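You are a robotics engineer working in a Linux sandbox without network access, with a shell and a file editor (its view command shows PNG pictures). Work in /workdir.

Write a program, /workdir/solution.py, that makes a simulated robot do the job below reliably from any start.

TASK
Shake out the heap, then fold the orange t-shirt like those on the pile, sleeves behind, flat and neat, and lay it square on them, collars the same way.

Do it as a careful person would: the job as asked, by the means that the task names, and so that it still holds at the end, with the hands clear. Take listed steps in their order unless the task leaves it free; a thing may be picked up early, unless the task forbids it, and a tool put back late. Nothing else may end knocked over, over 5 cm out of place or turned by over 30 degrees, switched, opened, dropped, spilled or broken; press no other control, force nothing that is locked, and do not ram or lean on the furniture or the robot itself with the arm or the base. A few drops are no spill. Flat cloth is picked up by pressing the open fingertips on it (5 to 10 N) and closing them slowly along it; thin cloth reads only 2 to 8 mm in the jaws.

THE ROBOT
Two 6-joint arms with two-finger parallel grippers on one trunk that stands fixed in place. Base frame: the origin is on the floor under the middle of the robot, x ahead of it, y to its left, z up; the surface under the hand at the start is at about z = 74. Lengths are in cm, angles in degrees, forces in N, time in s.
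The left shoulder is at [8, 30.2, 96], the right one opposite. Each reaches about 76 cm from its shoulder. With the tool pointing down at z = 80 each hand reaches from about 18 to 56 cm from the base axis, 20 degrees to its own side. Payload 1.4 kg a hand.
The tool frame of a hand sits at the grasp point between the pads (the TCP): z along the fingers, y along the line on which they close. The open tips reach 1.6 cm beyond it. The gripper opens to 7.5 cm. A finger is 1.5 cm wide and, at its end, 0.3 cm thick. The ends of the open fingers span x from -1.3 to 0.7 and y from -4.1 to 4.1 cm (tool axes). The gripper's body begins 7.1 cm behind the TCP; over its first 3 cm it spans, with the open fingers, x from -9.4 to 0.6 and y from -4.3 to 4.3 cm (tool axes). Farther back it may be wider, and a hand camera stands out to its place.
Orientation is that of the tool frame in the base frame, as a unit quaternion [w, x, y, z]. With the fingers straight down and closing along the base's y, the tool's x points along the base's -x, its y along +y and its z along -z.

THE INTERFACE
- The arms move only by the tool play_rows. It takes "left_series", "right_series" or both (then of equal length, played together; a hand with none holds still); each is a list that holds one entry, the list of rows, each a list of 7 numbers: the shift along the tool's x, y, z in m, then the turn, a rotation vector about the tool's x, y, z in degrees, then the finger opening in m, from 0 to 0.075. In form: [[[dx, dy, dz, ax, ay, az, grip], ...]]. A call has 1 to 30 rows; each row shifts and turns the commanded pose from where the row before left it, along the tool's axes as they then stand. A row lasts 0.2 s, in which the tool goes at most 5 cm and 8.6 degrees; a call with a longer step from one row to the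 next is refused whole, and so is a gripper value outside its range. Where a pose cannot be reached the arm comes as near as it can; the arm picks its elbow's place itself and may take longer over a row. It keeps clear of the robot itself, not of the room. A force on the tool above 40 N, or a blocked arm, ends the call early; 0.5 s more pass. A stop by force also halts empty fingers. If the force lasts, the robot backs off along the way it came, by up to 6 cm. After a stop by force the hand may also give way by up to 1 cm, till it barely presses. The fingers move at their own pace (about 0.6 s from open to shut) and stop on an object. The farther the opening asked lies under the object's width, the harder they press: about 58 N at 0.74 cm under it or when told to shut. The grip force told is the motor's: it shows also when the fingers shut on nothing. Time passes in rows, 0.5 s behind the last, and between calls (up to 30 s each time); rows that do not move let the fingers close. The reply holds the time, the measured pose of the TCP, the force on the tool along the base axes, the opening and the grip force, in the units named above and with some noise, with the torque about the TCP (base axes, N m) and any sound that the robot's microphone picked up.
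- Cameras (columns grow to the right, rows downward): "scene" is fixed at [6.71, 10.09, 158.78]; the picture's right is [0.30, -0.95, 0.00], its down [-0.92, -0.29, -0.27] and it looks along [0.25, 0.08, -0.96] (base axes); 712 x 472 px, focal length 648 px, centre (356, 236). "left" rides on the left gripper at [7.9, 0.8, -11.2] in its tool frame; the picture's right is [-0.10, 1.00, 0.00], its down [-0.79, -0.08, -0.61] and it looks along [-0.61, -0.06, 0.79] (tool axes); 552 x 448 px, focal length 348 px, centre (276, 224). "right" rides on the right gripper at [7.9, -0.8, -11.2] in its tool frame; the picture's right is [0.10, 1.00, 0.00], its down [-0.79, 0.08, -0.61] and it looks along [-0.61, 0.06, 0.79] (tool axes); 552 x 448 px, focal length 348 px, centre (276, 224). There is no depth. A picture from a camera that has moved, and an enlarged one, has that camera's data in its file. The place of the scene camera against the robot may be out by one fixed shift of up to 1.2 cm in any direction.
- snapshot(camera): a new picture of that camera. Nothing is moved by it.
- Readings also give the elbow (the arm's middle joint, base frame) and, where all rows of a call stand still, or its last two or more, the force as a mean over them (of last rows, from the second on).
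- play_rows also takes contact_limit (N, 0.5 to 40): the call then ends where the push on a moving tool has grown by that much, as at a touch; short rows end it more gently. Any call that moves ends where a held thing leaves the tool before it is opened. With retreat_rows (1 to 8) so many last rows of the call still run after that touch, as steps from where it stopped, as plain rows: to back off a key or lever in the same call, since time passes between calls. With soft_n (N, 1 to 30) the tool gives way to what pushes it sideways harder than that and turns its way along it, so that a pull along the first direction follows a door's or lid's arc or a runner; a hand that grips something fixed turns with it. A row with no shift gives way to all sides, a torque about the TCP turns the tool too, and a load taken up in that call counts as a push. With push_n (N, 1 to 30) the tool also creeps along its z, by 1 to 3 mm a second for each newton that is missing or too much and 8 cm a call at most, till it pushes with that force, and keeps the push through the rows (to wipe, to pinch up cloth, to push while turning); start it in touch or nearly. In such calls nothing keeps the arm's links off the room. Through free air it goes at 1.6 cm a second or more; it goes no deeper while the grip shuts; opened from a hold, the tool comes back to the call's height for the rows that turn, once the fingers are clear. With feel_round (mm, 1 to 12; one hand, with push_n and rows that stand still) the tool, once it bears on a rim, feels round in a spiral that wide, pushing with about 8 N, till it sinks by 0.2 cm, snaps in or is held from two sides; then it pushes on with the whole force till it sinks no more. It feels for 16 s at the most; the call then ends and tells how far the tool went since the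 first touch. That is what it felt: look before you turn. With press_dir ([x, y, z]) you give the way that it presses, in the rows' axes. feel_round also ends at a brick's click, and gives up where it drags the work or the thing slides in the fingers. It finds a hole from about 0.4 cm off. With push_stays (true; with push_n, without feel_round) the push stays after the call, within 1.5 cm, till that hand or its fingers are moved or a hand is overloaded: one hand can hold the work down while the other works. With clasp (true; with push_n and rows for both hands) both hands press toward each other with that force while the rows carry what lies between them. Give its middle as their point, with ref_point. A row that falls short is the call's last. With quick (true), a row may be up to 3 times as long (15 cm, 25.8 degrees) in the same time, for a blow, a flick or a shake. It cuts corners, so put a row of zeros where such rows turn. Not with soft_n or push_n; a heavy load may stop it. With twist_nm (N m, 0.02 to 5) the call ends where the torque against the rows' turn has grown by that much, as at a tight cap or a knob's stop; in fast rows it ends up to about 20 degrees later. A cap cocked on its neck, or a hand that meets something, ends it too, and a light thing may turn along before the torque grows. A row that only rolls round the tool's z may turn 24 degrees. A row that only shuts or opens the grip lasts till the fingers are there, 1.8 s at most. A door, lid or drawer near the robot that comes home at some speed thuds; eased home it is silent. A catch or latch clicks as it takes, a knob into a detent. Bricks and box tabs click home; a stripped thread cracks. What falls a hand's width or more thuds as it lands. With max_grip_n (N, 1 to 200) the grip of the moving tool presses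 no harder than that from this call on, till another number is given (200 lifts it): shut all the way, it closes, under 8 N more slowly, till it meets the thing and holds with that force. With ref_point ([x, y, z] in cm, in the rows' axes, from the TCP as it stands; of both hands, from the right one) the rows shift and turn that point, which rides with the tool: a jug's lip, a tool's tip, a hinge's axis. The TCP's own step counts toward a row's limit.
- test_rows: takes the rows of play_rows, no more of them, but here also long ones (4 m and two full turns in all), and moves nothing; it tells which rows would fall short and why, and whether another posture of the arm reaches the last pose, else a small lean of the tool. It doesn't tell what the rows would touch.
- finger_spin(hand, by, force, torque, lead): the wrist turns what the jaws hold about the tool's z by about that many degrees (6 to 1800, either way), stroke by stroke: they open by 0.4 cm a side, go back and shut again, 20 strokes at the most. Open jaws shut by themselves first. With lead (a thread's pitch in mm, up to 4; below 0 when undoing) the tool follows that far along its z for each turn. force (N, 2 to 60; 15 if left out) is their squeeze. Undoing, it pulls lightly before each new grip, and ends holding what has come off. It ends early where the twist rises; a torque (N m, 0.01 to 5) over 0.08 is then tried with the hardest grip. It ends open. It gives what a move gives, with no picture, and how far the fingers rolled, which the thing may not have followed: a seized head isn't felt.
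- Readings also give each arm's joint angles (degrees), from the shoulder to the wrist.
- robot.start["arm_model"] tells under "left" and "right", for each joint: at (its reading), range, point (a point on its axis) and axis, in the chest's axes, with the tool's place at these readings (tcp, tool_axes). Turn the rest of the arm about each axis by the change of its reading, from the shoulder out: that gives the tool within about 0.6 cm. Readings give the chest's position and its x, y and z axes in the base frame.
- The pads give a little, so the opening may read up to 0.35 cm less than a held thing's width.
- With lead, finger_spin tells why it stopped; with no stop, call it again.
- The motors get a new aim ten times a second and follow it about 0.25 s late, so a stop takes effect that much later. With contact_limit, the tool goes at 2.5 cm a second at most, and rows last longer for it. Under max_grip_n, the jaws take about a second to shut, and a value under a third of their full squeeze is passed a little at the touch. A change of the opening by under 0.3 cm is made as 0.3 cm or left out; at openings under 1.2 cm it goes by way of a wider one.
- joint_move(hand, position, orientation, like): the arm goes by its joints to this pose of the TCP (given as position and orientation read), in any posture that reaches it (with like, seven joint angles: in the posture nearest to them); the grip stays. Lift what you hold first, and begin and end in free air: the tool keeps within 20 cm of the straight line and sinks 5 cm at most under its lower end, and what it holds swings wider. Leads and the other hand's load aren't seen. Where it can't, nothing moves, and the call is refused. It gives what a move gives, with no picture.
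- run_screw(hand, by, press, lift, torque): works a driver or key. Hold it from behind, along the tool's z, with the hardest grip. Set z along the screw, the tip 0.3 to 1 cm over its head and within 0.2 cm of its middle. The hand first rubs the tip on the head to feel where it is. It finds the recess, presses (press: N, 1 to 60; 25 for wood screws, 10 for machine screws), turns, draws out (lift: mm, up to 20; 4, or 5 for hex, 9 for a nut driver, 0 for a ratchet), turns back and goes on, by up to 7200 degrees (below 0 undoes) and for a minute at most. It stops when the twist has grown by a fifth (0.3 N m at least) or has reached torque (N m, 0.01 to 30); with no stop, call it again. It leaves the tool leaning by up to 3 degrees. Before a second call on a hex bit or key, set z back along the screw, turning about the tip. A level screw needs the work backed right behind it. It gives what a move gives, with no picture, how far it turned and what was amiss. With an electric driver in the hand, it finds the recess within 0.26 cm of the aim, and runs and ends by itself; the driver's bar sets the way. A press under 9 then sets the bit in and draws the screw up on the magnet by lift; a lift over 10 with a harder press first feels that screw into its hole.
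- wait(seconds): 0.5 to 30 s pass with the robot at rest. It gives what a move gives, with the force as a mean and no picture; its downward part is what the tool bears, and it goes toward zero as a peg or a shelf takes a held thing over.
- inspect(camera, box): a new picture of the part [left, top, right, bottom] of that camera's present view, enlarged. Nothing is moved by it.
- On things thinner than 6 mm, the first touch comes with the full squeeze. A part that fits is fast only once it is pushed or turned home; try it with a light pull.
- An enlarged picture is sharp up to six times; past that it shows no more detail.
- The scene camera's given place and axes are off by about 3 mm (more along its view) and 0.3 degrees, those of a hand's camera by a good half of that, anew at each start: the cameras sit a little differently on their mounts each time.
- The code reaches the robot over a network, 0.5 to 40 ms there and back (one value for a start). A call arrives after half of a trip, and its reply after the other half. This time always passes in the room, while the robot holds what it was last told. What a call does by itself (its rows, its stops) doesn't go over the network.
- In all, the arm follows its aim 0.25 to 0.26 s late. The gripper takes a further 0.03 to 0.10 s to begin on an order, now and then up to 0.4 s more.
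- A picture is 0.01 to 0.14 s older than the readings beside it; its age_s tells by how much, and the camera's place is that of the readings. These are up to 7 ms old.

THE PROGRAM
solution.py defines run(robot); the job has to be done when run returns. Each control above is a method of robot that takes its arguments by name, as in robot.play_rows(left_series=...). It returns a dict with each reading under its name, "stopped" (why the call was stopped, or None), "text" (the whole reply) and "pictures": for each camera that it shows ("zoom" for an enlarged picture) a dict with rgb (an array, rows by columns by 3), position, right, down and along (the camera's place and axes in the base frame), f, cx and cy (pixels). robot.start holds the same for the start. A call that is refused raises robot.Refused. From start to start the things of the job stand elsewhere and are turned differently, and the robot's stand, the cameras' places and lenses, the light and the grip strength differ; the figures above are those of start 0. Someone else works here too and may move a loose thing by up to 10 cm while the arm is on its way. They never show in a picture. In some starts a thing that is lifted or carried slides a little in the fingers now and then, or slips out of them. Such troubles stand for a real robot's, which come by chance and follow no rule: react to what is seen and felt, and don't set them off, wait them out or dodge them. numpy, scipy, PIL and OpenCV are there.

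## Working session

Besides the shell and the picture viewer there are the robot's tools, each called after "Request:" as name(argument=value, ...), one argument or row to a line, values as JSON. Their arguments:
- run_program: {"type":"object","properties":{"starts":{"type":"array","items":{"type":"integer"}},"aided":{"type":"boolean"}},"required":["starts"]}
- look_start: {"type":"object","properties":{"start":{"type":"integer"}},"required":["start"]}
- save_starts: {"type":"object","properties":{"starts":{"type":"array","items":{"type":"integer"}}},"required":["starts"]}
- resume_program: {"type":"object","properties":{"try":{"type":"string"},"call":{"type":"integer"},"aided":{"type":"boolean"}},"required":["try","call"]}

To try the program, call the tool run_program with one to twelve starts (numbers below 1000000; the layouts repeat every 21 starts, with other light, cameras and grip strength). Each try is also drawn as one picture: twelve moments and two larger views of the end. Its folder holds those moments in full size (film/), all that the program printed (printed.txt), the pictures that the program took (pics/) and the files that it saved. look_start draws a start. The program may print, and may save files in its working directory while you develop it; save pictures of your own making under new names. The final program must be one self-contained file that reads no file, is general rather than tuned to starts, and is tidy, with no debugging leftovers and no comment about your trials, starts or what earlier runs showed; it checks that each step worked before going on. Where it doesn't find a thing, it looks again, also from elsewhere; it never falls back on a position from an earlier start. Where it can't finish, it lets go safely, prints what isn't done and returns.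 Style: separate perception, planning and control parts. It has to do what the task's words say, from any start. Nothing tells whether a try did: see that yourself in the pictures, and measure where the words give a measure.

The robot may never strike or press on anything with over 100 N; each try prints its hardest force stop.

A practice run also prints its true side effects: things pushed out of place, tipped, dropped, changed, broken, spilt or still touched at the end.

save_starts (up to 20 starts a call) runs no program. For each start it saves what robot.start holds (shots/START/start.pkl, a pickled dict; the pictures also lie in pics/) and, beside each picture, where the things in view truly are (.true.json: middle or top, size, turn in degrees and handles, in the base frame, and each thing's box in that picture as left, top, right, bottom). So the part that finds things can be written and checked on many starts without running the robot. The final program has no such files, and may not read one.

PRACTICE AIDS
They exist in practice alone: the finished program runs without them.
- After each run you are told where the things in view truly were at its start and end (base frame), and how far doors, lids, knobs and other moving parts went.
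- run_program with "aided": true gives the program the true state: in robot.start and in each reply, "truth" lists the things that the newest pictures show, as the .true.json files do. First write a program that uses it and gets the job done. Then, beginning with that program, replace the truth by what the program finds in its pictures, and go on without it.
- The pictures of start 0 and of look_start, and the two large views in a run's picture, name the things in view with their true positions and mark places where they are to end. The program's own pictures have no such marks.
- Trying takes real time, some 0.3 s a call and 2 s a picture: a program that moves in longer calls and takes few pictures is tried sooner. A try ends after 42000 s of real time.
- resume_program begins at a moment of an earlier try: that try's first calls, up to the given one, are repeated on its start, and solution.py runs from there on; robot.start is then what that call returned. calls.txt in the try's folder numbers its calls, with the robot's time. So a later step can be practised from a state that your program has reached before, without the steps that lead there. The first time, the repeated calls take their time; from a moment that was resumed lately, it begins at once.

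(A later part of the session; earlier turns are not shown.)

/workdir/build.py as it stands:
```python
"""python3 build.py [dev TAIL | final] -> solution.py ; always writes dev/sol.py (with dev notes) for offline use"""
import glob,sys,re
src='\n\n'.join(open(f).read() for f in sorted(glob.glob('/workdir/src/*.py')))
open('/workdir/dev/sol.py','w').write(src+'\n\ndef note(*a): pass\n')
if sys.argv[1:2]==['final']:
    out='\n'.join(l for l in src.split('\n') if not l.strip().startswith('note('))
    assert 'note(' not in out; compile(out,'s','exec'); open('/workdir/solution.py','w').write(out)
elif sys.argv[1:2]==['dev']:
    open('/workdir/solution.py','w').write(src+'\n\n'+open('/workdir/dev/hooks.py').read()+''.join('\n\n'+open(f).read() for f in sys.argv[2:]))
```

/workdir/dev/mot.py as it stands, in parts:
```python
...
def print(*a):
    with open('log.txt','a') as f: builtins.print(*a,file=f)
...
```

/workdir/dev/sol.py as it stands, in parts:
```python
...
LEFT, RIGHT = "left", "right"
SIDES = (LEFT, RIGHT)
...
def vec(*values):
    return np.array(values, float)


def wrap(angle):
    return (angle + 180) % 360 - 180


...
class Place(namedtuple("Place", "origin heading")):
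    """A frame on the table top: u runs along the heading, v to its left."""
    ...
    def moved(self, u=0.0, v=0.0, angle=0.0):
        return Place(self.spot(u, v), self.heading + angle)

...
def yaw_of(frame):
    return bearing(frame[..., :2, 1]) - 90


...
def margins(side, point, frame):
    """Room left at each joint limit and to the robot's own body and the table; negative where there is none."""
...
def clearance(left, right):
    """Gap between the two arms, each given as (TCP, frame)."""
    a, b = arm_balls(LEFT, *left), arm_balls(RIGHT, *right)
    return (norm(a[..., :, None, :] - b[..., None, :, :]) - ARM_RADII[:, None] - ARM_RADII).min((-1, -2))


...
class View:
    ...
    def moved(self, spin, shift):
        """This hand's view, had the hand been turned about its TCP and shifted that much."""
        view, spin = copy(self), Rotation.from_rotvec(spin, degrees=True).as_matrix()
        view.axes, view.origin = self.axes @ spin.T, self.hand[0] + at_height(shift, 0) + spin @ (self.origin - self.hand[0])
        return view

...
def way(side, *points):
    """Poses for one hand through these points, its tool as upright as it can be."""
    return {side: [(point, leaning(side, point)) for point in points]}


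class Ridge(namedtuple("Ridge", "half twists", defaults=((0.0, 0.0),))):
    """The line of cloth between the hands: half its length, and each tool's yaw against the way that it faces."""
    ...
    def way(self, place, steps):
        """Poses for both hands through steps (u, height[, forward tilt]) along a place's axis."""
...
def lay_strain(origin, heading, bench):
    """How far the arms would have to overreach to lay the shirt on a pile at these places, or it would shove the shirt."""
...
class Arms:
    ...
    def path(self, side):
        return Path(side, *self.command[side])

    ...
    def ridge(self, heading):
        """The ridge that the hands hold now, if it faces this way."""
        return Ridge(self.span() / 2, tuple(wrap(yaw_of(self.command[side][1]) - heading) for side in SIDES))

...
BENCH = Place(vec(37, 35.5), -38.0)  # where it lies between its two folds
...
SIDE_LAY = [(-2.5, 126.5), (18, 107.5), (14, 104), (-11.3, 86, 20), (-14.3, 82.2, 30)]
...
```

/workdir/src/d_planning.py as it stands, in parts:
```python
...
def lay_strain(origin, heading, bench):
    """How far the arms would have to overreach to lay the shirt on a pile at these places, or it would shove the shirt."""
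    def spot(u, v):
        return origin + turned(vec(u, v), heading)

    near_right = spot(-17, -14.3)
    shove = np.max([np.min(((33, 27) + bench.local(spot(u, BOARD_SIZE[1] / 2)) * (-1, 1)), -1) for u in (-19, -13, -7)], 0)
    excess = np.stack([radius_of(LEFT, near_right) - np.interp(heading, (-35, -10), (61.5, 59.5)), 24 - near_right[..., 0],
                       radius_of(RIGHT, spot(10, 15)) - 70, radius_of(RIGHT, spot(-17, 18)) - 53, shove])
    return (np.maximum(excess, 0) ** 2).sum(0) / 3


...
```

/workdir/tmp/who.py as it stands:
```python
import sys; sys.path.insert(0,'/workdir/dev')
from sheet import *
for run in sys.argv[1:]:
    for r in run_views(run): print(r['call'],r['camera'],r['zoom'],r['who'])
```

```bash
cd /workdir; cat > tmp/laymap.py <<'E'
import sys; sys.path.insert(0,'/workdir/dev')
from off import *
from multiprocessing import Pool
def test(a):
    x,y,h=a; pile=Place(vec(x,y),h); aim=pile.moved(13.6-18.6); ridge=Ridge(13.6,(-100.,-80.)); place=aim.moved(angle=90)
    W=ridge.way(place,[(-3,128)]+SIDE_LAY); out=[]
    gap=min(clearance(W[LEFT][k],W[RIGHT][k]) for k in range(6))
    m=min(margins(s,*W[s][k]).min() for s in SIDES for k in range(6))
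    lean=[np.degrees(np.arccos(-W[s][-1][1][2,2])) for s in SIDES]
    tw=[wrap(yaw_of(W[s][-1][1])-place.heading-t) for s,t in zip(SIDES,ridge.twists)]
    return gap,m,*lean,*tw,lay_strain(pile.origin,pile.heading,BENCH.moved(-2))
if __name__=='__main__':
    H=(-20,-10,0,10,20); X=(40,44,48,52); Y=(-4,-8,-12,-16,-20)
    R=np.array(Pool(2).map(test,[(x,y,h) for h in H for x in X for y in Y])).reshape(len(H),len(X),len(Y),-1)
    print('gap/margin/leanL,leanR/strain for y',Y)
    for i,h in enumerate(H):
        for j,x in enumerate(X): print(h,x,' | '.join('%4.1f %3.0f %2.0f,%2.0f s%2.0f'%(*r[:4],min(r[-1],99)) for r in R[i,j]))
E
python3 build.py; time python3 tmp/laymap.py; grep -h "ridge" runs/042*/log.txt | head -20
```

```text
gap/margin/leanL,leanR/strain for y (-4, -8, -12, -16, -20)
-20 40  6.0   0 55,30 s44 |  6.0   0 55,30 s25 |  4.8   0 55,30 s13 |  5.4   0 55,30 s 8 |  4.1   0 55,30 s 8
-20 44  4.4   2 10,30 s57 |  4.2   2  9,30 s31 |  4.3   2  9,30 s14 |  4.7   2 17,30 s 4 |  3.9   2 29,30 s 0
-20 48  3.6   2 13,30 s69 |  4.0   2 17,30 s36 |  4.1   2 17,30 s17 |  4.4   2 22,30 s 5 |  4.8   3 29,30 s 1
-20 52  3.7   2 22,30 s85 |  3.5   2 17,30 s46 |  4.3   2 19,30 s20 |  3.7   2 28,30 s 7 |  3.8   2 31,31 s 4
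-10 40  3.5   2  5,30 s25 |  4.0   2  5,30 s12 |  4.0   3 15,30 s 5 |  4.4   2 25,30 s 3 |  3.4   2 35,30 s 7
-10 44  3.5   3  8,30 s37 |  4.6   2 10,30 s18 |  3.8   2 21,30 s 6 |  4.1   2 31,30 s 1 |  3.4   3 36,30 s 7
-10 48  3.8   2  5,30 s45 |  3.9   2 15,30 s27 |  3.5   2 22,31 s14 |  3.9   2 29,31 s 6 |  4.2   2 38,31 s11
-10 52  3.7   2  9,36 s59 |  3.4   2 17,31 s30 |  3.8   3 26,31 s14 |  4.5   2 34,34 s 8 |  3.8   2 42,34 s17
0 40  3.5   3 10,30 s11 |  3.5   2 20,30 s 2 |  3.8   2 30,30 s 0 |  3.9   2 36,30 s 4 |  3.6  -1 50,30 s17
0 44  3.6   2 10,31 s22 |  3.5   2 21,31 s 8 |  3.6   2 36,30 s 1 |  3.9   2 35,31 s 6 |  3.6  -1 45,31 s22
0 48  3.5   2 13,38 s37 |  3.7   3 25,36 s18 |  3.5   2 31,34 s 7 |  3.6   2 38,34 s12 |  3.4  -3 50,34 s30
0 52  3.7   2 21,38 s33 |  3.7   2 26,38 s19 |  3.5   2 34,38 s13 |  3.5   2 42,38 s20 |  3.5  -5 50,38 s41
10 40  3.5   2 20,31 s 3 |  3.5   2 26,31 s 0 |  3.5   3 36,31 s 3 |  3.9  -3 41,31 s14 |  3.4 -10 55,31 s36
10 44  3.7   2 21,34 s10 |  3.5   3 31,34 s 2 |  3.7   2 35,34 s 6 |  3.6  -4 45,34 s21 |  3.5 -11 55,29 s45
10 48  3.9   2 25,42 s20 |  3.6   2 30,42 s 9 |  3.5   2 36,38 s12 |  3.8  -5 46,38 s29 |  4.8 -13 55,38 s57
10 52  3.6   2 26,49 s35 |  4.2   2 35,43 s22 |  3.7  -0 41,43 s24 |  4.7  -7 50,43 s41 |  3.6 -15 61,40 s72
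20 40  3.5   2 29,34 s 0 |  3.3   2 31,29 s 2 |  3.8  -2 41,34 s12 |  3.4  -9 52,21 s31 |  1.8 -16 60,21 s60
20 44  3.6   2 31,38 s 2 |  3.8   1 36,38 s 5 |  3.5  -5 40,34 s18 |  3.5 -12 55,25 s41 |  2.2 -19 60,22 s73
20 48  3.5   2 31,53 s10 |  3.6  -1 41,43 s11 |  3.5  -7 50,31 s28 |  3.7 -14 55,28 s54 |  3.0 -22 61,26 s89
20 52  3.5   2 35,54 s24 |  3.8  -3 45,54 s25 |  4.3 -10 50,48 s41 |  4.0 -17 60,35 s70 |  3.2 -25 61,33 s99
   ridge Ridge(half=np.float64(20.3809337447096), twists=(np.float64(93.17822830927867), np.float64(85.77972598047006)))
   ridge Ridge(half=np.float64(19.828527681908714), twists=(np.float64(91.49979435467998), np.float64(84.33182636224541)))
   ridge Ridge(half=np.float64(21.242736026488505), twists=(np.float64(93.23979823238483), np.float64(92.22051617720376)))
   ridge Ridge(half=np.float64(12.91969361775455), twists=(np.float64(-106.65249185201671), np.float64(-86.2886089541405)))
   ridge Ridge(half=np.float64(20.539829665135983), twists=(np.float64(92.66501223897802), np.float64(82.33464119417556)))
   ridge Ridge(half=np.float64(12.028259608126252), twists=(np.float64(-87.14202609447909), np.float64(-113.6817749152057)))
   ridge Ridge(half=np.float64(20.585165492298255), twists=(np.float64(94.06524427200617), np.float64(84.19776861987191)))
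   ridge Ridge(half=np.float64(13.19349470041765), twists=(np.float64(-111.59486996136899), np.float64(-68.66205720367658)))
   ridge Ridge(half=np.float64(21.369747792532873), twists=(np.float64(93.0753297587894), np.float64(90.31936847557989)))
   ridge Ridge(half=np.float64(13.483348108170127), twists=(np.float64(-88.22127312193199), np.float64(-68.49064518700152)))
   ridge Ridge(half=np.float64(19.998674911577183), twists=(np.float64(93.59061871700754), np.float64(86.11673677014369)))
   ridge Ridge(half=np.float64(13.169506443788151), twists=(np.float64(-95.02151856125775), np.float64(-65.75684299996094)))
   ridge Ridge(half=np.float64(21.75750391644407), twists=(np.float64(85.26077341105088), np.float64(95.35874161670756)))
   ridge Ridge(half=np.float64(11.602343899715796), twists=(np.float64(-114.40957322583625), np.float64(-73.13811177104463)))
real	0m9.287s
user	0m15.202s
sys	0m2.153s
```

```bash
cd /workdir; python3 - <<'E'
p='src/d_planning.py'; s=open(p).read()
s=s.replace("for u in (-19, -13, -7)], 0)","for u in range(-19, 20, 6)], 0)")
open(p,'w').write(s)
E
python3 build.py; time python3 tmp/pushsim.py 0
```

```text
 0 (47, -39.5, -17) [4,-16 5] [-15,-16 15] -> [ 52.8 -26.6] -36 m0.9 rL63 c[ 33.2 -24.4] | [-15,16 9] [-4,16 9] -> [ 46.6 -39.6] -20 m0.1 d0.4 dh-1
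 1 (46, -34, 11) [-15,-16 21] -> [ 47.5 -20.2] -19 m0.7 rL62 c[ 21.5 -28.9] | [-15,16 21] -> [ 45.4 -32.7] 11 m1.2 d1.4 dh1
 2 (50, -36, -5) [-15,-16 19] -> [ 54.2 -25. ] -34 m1.1 rL63 c[ 32.7 -23.1] | [-15,16 19] -> [ 48.4 -35.1] -6 m2.1 d1.9 dh1
 3 (50, -30, 17) [-15,-16 21] [-4,16 21] [-15,-16 23] -> [ 51.2 -25.4] -36 m1.3 rL62 c[ 31.  -24.5] | [-15,16 23] [4,-16 15] [-15,16 9] -> [ 49.7 -30.3] 14 m0.1 d0.4 dh-1
 4 (47.5, -36, -14) [-15,-16 17] -> [ 52.1 -26.5] -37 m0.3 rL62 c[ 32.8 -24.4] | [-15,16 17] -> [ 47.9 -37.3] -14 m1.1 d1.3 dh2
 5 (46, -32, 13) [-15,-16 21] -> [ 46.2 -19.7] -18 m1.0 rL61 c[ 20.1 -29.7] | [-15,16 19] -> [ 45.4 -30.9] 8 m1.1 d1.2 dh-3
 6 (51, -35, -8) [-15,-16 17] -> [ 55.6 -23.9] -37 m2.8 rL62 c[ 33.8 -20.3] | [-15,16 19] -> [ 50.7 -34.3] -8 m0.4 d0.8 dh1
 7 (41, -32, 2) [-8,-16 17] -> [ 43.  -17.1] -16 m0.9 rL59 c[ 15.7 -30.4] | [-8,16 17] -> [ 40.4 -32.1] -2 m0.3 d0.6 dh-2
 8 (43, -33, 5) [-15,-16 19] -> [ 43.9 -22. ] -25 m0.8 rL60 c[ 20.9 -30.2] | [4,-16 5] [-11,16 21] -> [ 42.4 -32.9] 5 m0.2 d0.6 dh2
 9 (49, -35, -19) [-15,-16 13] -> [ 52.7 -27.7] -40 m0.4 rL63 c[ 35.  -23.8] | [-15,16 13] -> [ 48.7 -34.2] -23 m0.5 d0.8 dh-2
10 (59, -26, 20) [-8,-16 7] [-15,-16 13] -> [ 57.  -12.1] -7 m13.6 rL63 c[ 22.7 -21.9] | [-15,16 21] -> [ 59.4 -24.6] 23 m1.7 d1.4 dh5
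11 (44, -33.5, -8) [-15,-16 15] -> [ 47.3 -23.8] -29 m0.0 rL61 c[ 25.4 -28.1] | [-15,16 15] -> [ 44. -33.] -9 m0.1 d0.5 dh1
13 (43, -32, 11) [-11,-16 19] [4,16 5] [-15,-16 5] -> [ 45.  -21.1] -22 m0.0 rL61 c[ 20.7 -30. ] | [-15,16 19] -> [ 43.5 -32.8] 3 m1.2 d0.9 dh-6
14 (43, -34, 9) [-15,-16 21] -> [ 45.2 -21.5] -24 m0.0 rL60 c[ 21.4 -29.3] | [-15,16 21] -> [ 40.8 -34.9] 7 m3.5 d2.4 dh-1
15 (49, -33, -9) [-4,16 4] [-15,-16 19] -> [ 52.4 -24.9] -34 m1.3 rL62 c[ 31.2 -24.1] | [-15,16 15] -> [ 47.8 -33.1] -14 m1.0 d1.2 dh-3
16 (50, -31, 20) [-15,-16 23] -> [ 48.9 -16. ] -12 m4.1 rL61 c[ 19.2 -27.8] | [-15,16 23] -> [ 50.8 -29. ] 19 m2.8 d2.2 dh1
17 (44, -36, -4) [-15,-16 19] -> [ 48.6 -24.4] -33 m0.2 rL61 c[ 27.7 -26.3] | [-15,16 19] -> [ 43.7 -37. ] -7 m0.6 d1.0 dh-1
18 (40, -37, 13) [11,16 5] [-11,-16 27] -> [ 43.3 -19.2] -26 m2.3 rL57 c[ 18.8 -28.1] | [-11,16 25] -> [ 39.6 -37.2] 8 m0.3 d0.4 dh-3
19 (46, -32, 24) [-15,-16 25] -> [ 44.3 -15.4] -11 m1.4 rL59 c[ 15.2 -30.3] | [-15,16 27] -> [ 45.8 -31.6] 23 m0.1 d0.4 dh0
20 (48, -35, -10) [-15,-16 17] -> [ 52.1 -24.4] -33 m2.1 rL62 c[ 30.5 -24. ] | [-15,16 17] -> [ 48.3 -34.2] -11 m0.5 d0.9 dh1
real	0m16.460s
user	0m29.075s
sys	0m0.879s
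```

```bash
cd /workdir; python3 tmp/who.py 042_start87 | tail -60; sed -n '/fold_across/,$p' runs/042_start87/log.txt | cut -c1-260 | tail -95
```

```text
2 scene False look<fit_pile<fold
4 right False look<look_at<fit_pile
6 scene False look<pick_up<find_hem
8 right False pinch<take_tips<pick_up
13 scene False look<survey<take_tail
15 left False pinch<take_tips<take_tail
23 scene False look<survey<take_tail
25 right False pinch<take_tips<take_tail
34 scene False look<lay_away<take_lowest
37 right False pinch<take_tips<take_lowest
46 scene False look<lay_away<take_lowest
49 left False pinch<take_hem<take_lowest
50 right False pinch<take_hem<take_lowest
61 scene False look<survey<spread
63 left False look<look_at<survey
65 left False pinch<fold_across<_fold_across
66 right False pinch<fold_across<_fold_across
74 scene False look<survey<locate_top
75 scene False look<fit_pile<locate_pile
77 right False look<look_at<fit_pile
90 scene False look<fit_pile<locate_pile
92 right False look<look_at<fit_pile
102 scene False look<fit_pile<locate_pile
104 right False look<look_at<fit_pile
114 scene False look<fit_pile<locate_pile
116 right False look<look_at<fit_pile
126 scene False look<fit_pile<locate_pile
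128 right False look<look_at<fit_pile
138 scene False look<fit_pile<locate_pile
140 right False look<look_at<fit_pile
142 scene False look<survey<locate_top
144 left False pinch<take_side_line<lay_on_pile
145 right False pinch<take_side_line<lay_on_pile
151 scene False look<lay_error<_lay_error
152 scene False tr<_lay_error<lay_on_pile
156 scene False look<lay_error<_lay_error
157 scene False tr<_lay_error<lay_on_pile
160 scene False tr<_check<fold
161 scene False look<fit_pile<check_packet
163 right False look<look_at<fit_pile
165 scene False look<fit_pile<locate_pile
167 right False look<look_at<fit_pile
180 scene False look<fit_pile<locate_pile
182 right False look<look_at<fit_pile
192 scene False look<fit_pile<locate_pile
194 right False look<look_at<fit_pile
202 scene False look<fit_pile<locate_pile
204 right False look<look_at<fit_pile
212 scene False look<fit_pile<locate_pile
214 right False look<look_at<fit_pile
222 scene False look<fit_pile<locate_pile
224 right False look<look_at<fit_pile
226 scene False tr
#176 [push_pile<move_pile<restore_pile] 4s t=286.0 | r [ 28.3 -15.5  76.3] e[-0.6 -0.5 -0.4] 2d F[ 2  4 -3] g0.0
   step 0.7 r [-0.6 -0.5  0.3] 
#177 [push_pile<move_pile<restore_pile] 1s t=287.2 | r [ 27.9 -19.1  76.1] e[-0.5 -0.4 -0.3] 2d F[ 1  3 -2] g0.0
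   step 0.5 r [-0.5 -0.4  0.1] 
#178 [push_pile<move_pile<restore_pile] 13s t=288.7 | r [ 27.6 -14.1  88.6] e[ 0.5  0.3 -0.7] 2d F[ 1  0 -2] g0.0
#179 [travel<park<fit_pile] 2s t=291.0 | r [ 17.9 -53.9 100.3] e[-0.4 -0.9  0.3] 3d F[-3  3 -3] g4.54
#180 see scene T [[59.9, -19.0, 79.0], [58.9, -29.3, 79.4], [55.6, -41.2, 75.7], [54.8, -19.5, 79.1]] neck [64.9, -21.0, 79.1] open 0.3 top 84.4
#181 [travel<look_at<fit_pile] 3s t=293.4 | r [ 37.9 -48.2 107.9] e[-0.4 -0.1 -1.1] 4d F[ 0 -1 -3] g0.0
#182 see right T [[59.9, -19.0, 79.0], [58.9, -29.3, 79.4], [55.6, -41.2, 75.7], [54.8, -19.5, 79.1]] neck [64.9, -21.0, 79.1] open 0.3 top 84.4 P78 [48.9, -22.8] 0.0 P76 [48.3, -22.2] -2.0
   pile (48.4,-22.7,-2.0) 0.87
   dot 0.96 [ 45.3 -22.1  81.5]
   top dot [-3.4  0.4]
   push [-12.   15.5   0.   -1.   11. ] (49.0,-30.0,12.9) 0.17
   push cost 5.42
#183 [travel<_feel_table<push_pile] 3s t=296.6 | r [36.6 -1.6 80.4] e[-0.4 -0.4  0.6] 2d F[0 1 1] g0.0
#184 [_feel_table<push_pile<move_pile] 2s t=298.5 | r [36.6 -1.5 76.1] e[0.2 0.3 1.6] 2d F[0 1 6] g0.0
   sag 0.22
#185 [push_pile<move_pile<restore_pile] 1s t=299.4 | r [36.6 -1.6 76. ] e[-0.4  1.1 -0.2] 1d F[2 9 1] g0.0
   step 0.0 r [-0.4  1.1 -0.2] 
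#186 [push_pile<move_pile<restore_pile] 1s t=300.4 | r [36.6 -4.6 76. ] e[-0.3  0.7 -0.4] 1d F[3 6 1] g0.0
   step 0.1 r [-0.3  0.7 -0.3] 
#187 [push_pile<move_pile<restore_pile] 9s t=301.5 | r [35.3 -9.5 75.9] e[-0.3  0.4 -0.7] 1d F[ 3  6 -1] g0.0
   step 0.3 r [-0.3  0.4 -0.3] 
#188 [push_pile<move_pile<restore_pile] 23s t=302.6 | r [ 34.4 -13.   75.9] e[-0.2  0.7 -0.9] 2d F[ 3  4 -2] g0.0
   step 0.6 r [-0.2  0.7 -0.3] 
#189 [push_pile<move_pile<restore_pile] 22s t=303.7 | r [ 33.8 -16.7  76.2] e[-0.2  0.8 -0.9] 2d F[ 2  5 -2] g0.0
   step 0.8 r [-0.2  0.8 -0.1] 
#190 [push_pile<move_pile<restore_pile] 9s t=305.2 | r [ 33.5 -13.3  88.9] e[ 0.5 -0.1 -1. ] 1d F[ 0  0 -2] g0.0
#191 [travel<park<fit_pile] 2s t=307.9 | r [ 18.1 -53.6  99.2] e[-0.2 -0.6 -0.8] 3d F[ 0  0 -3] g4.45
#192 see scene T [[59.7, -23.0, 79.0], [60.8, -33.3, 79.3], [60.1, -45.5, 75.6], [54.9, -24.5, 79.1]] neck [65.1, -23.9, 79.1] open 0.3 top 84.4
#193 [travel<look_at<fit_pile] 3s t=310.4 | r [ 43.  -48.7 109.1] e[-0.6 -0.   0.1] 3d F[-5  3 -4] g0.0
#194 see right T [[59.7, -23.0, 79.0], [60.8, -33.3, 79.3], [60.1, -45.5, 75.6], [54.9, -24.5, 79.1]] neck [65.1, -23.9, 79.1] open 0.3 top 84.4 P78 [49.7, -28.9] 12.0 P76 [49.0, -28.5] 9.0 P74 [49.6, -28.7] 11.0
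   pile (48.9,-28.7,9.0) 0.87
   dot 0.87 [ 45.9 -29.2  81.5]
   top dot [-2.9  0.1]
   push [-16.   15.5   0.   -1.    2. ] (49.4,-29.6,12.0) 0.32
   push cost 4.72
#195 [travel<_feel_table<push_pile] 3s t=313.3 | r [ 29.2 -11.7  80.2] e[-0.7 -0.8  0.4] 3d F[1 0 2] g0.0
#196 [_feel_table<push_pile<move_pile] 1s t=315.2 | r [ 29.5 -11.4  75.4] e[0.3 0.1 0.5] 1d F[-2 -1  3] g0.0
   sag -0.38
#197 [push_pile<move_pile<restore_pile] 1s t=316.1 | r [ 29.9 -12.5  75.2] e[-0.3 -0.1 -0.5] 1d F[ 1  2 -2] g0.0
   step 0.0 r [-0.3 -0.1 -0.5] 
#198 [push_pile<move_pile<restore_pile] 1s t=317.1 | r [ 30.1 -15.2  75.5] e[-0.4 -0.4 -0.5] 2d F[ 1  4 -3] g0.0
   step 0.3 r [-0.4 -0.4 -0.2] 
#199 [push_pile<move_pile<restore_pile] 6s t=318.0 | r [ 30.2 -17.9  75.9] e[-0.1 -0.  -0.3] 1d F[ 1  3 -2] g0.0
   step 0.4 r [-0.1 -0.   0.2] 
#200 [push_pile<move_pile<restore_pile] 15s t=319.5 | r [ 30.3 -13.3  88.4] e[ 0.9  0.2 -0.5] 2d F[ 0  0 -2] g0.0
#201 [travel<park<fit_pile] 2s t=322.2 | r [ 18.  -53.6 100.1] e[-0.2 -0.6  0.1] 3d F[-2  3 -4] g4.45
#202 see scene T [[59.7, -23.1, 79.0], [60.8, -33.3, 79.3], [60.2, -45.6, 75.6], [54.9, -24.6, 79.1]] neck [65.0, -24.0, 79.1] open 0.3 top 84.4
#203 [travel<look_at<fit_pile] 2s t=324.6 | r [ 43.2 -48.  109.3] e[-0.6  0.2  0.3] 3d F[-5  2 -4] g0.0
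#204 see right T [[59.7, -23.1, 79.0], [60.8, -33.3, 79.3], [60.2, -45.6, 75.6], [54.9, -24.6, 79.1]] neck [65.0, -24.0, 79.1] open 0.3 top 84.4 P78 [49.8, -29.0] 12.0 P76 [49.1, -28.6] 10.0 P74 [49.6, -28.8] 11.0
   pile (48.9,-28.8,9.1) 0.87
   dot 0.86 [ 45.9 -29.2  81.5]
   top dot [-2.9  0.1]
   push [-16.   15.5   0.   -1.    2. ] (49.4,-29.7,12.1) 0.3
   push cost 4.69
#205 [travel<_feel_table<push_pile] 3s t=327.5 | r [ 29.4 -11.8  80. ] e[-0.5 -0.9  0.2] 3d F[1 1 1] g0.0
#206 [_feel_table<push_pile<move_pile] 1s t=329.4 | r [ 29.5 -11.7  75.4] e[ 0.3 -0.1  0.5] 1d F[0 0 3] g0.0
   sag -0.37
#207 [push_pile<move_pile<restore_pile] 1s t=330.3 | r [ 29.8 -12.4  75.2] e[-0.4  0.  -0.5] 1d F[ 1  4 -2] g0.0
   step 0.0 r [-0.4  0.  -0.5] 
#208 [push_pile<move_pile<restore_pile] 1s t=331.2 | r [ 30.  -15.4  75.5] e[-0.6 -0.5 -0.5] 2d F[ 2  3 -2] g0.0
   step 0.3 r [-0.6 -0.5 -0.1] 
#209 [push_pile<move_pile<restore_pile] 6s t=332.1 | r [ 30.1 -18.1  75.9] e[-0.2 -0.1 -0.3] 1d F[ 1  4 -1] g0.0
   step 0.4 r [-0.2 -0.1  0.2] 
#210 [push_pile<move_pile<restore_pile] 10s t=333.6 | r [ 30.  -13.2  88.5] e[ 0.7  0.4 -0.4] 2d F[ 2  0 -2] g0.0
#211 [travel<park<fit_pile] 2s t=336.4 | r [ 17.9 -53.7 100.3] e[-0.3 -0.7  0.3] 3d F[-2  4 -2] g4.51
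#212 see scene T [[59.7, -23.1, 79.0], [60.9, -33.4, 79.3], [60.2, -45.6, 75.6], [54.9, -24.7, 79.1]] neck [65.1, -24.0, 79.1] open 0.3 top 84.4
#213 [travel<look_at<fit_pile] 2s t=338.4 | r [ 45.  -16.5 109.3] e[-0.6 -0.3  0.3] 4d F[-5  0 -4] g0.0
#214 see right T [[59.7, -23.1, 79.0], [60.9, -33.4, 79.3], [60.2, -45.6, 75.6], [54.9, -24.7, 79.1]] neck [65.1, -24.0, 79.1] open 0.3 top 84.4 P78 [49.8, -29.1] 12.0 P76 [49.1, -28.6] 10.0 P74 [49.6, -28.9] 11.0
   pile (49.0,-28.9,9.4) 0.7
   dot 0.86 [ 45.9 -29.4  81.5]
   top dot [-2.9  0.1]
   push [-16.   15.5   0.   -1.    2. ] (49.4,-29.8,12.4) 0.26
   push cost 4.65
#215 [travel<_feel_table<push_pile] 4s t=342.4 | r [ 29.2 -12.3  80. ] e[-0.6 -1.1  0.2] 2d F[0 0 1] g0.0
#216 [_feel_table<push_pile<move_pile] 1s t=344.3 | r [ 29.4 -12.   75.4] e[ 0.3 -0.2  0.5] 1d F[-1  0  2] g0.0
   sag -0.37
#217 [push_pile<move_pile<restore_pile] 1s t=345.2 | r [ 29.7 -12.9  75.2] e[-0.4 -0.3 -0.5] 1d F[ 1  4 -1] g0.0
   step 0.0 r [-0.4 -0.3 -0.5] 
#218 [push_pile<move_pile<restore_pile] 1s t=346.2 | r [ 30.1 -15.6  75.5] e[-0.4 -0.5 -0.5] 2d F[ 2  4 -2] g0.0
   step 0.3 r [-0.4 -0.5 -0.2] 
#219 [push_pile<move_pile<restore_pile] 6s t=347.1 | r [ 30.  -18.5  75.9] e[-0.2 -0.3 -0.3] 1d F[ 2  3 -2] g0.0
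   step 0.5 r [-0.2 -0.3  0.2] 
#220 [push_pile<move_pile<restore_pile] 10s t=348.6 | r [ 30.1 -13.4  88.3] e[ 0.8  0.5 -0.6] 2d F[ 1  0 -1] g0.0
#221 [travel<park<fit_pile] 2s t=351.3 | r [ 17.9 -53.5 100.3] e[-0.3 -0.6  0.3] 3d F[-3  4 -2] g4.51
#222 see scene T [[59.7, -23.2, 79.0], [60.9, -33.4, 79.3], [60.3, -45.7, 75.6], [54.9, -24.8, 79.1]] neck [65.1, -24.0, 79.1] open 0.3 top 84.4
#223 [travel<look_at<fit_pile] 2s t=353.4 | r [ 45.  -16.4 109.1] e[-0.7 -0.2  0.1] 2d F[-4 -1 -5] g0.0
#224 see right T [[59.7, -23.2, 79.0], [60.9, -33.4, 79.3], [60.3, -45.7, 75.6], [54.9, -24.8, 79.1]] neck [65.1, -24.0, 79.1] open 0.3 top 84.4 P78 [49.8, -29.2] 13.0 P76 [49.1, -28.8] 10.0 P74 [49.6, -29.0] 11.0
   pile (49.0,-29.1,10.1) 0.66
   dot 0.86 [ 45.9 -29.5  81.5]
   top dot [-2.8  0.1]
#225 [travel<park<fold] 2s t=355.6 | r [ 18.7 -53.6 100.3] e[ 0.5 -0.7  0.3] 4d F[ 2 -4  2] g4.54
#226 see scene T [[59.7, -23.2, 79.0], [60.9, -33.4, 79.3], [60.3, -45.7, 75.6], [54.9, -24.8, 79.1]] neck [65.1, -24.0, 79.1] open 0.3 top 84.4
   LOCAL end own [[11.2, 3.6], [10.6, -6.6], [7.8, -18.7], [6.2, 2.9], [16.4, 1.9]] box [[-17.3, -12.9], [14.8, -13.8], [13.3, 14.4], [-19.6, 8.0]] 0.3 84.4
```

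```bash
cd /workdir; cat tmp/pk.py; rm -f tmp/m.png; python3 tmp/pk.py 042_start79 042_start81 042_start82 042_start84 042_start86 042_start87; ls runs | tail -15
```

```text
import sys; sys.path.insert(0,'/workdir/dev')
from sheet import *
ims=[]
for run in sys.argv[1:]:
    R=run_views(run)
    rs=[r for r in R if r['camera']=='scene' and not r['zoom'] and ('check' in r['who'] or '_check' in r['who'])]
    if not rs: continue
    r=rs[0]
    T=[x for x in r['truth'] if x['name'].startswith('folded') and x['centre'][2]>77]
    P=Place(vec(*T[0]['centre'][:2]),T[0]['yaw']+90) if T else pile_of(r)
    im=on_pile(r,P,s=10,z=80.5); cv2.putText(im,run.split('start')[1],(4,14),0,.5,(255,255,255),1); ims.append(im)
show(ims,min(3,len(ims)))
041_start72
041_start73
041_start74
042_start76
042_start77
042_start78
042_start79
042_start80
042_start81
042_start82
042_start83
042_start84
042_start85
042_start86
042_start87
```

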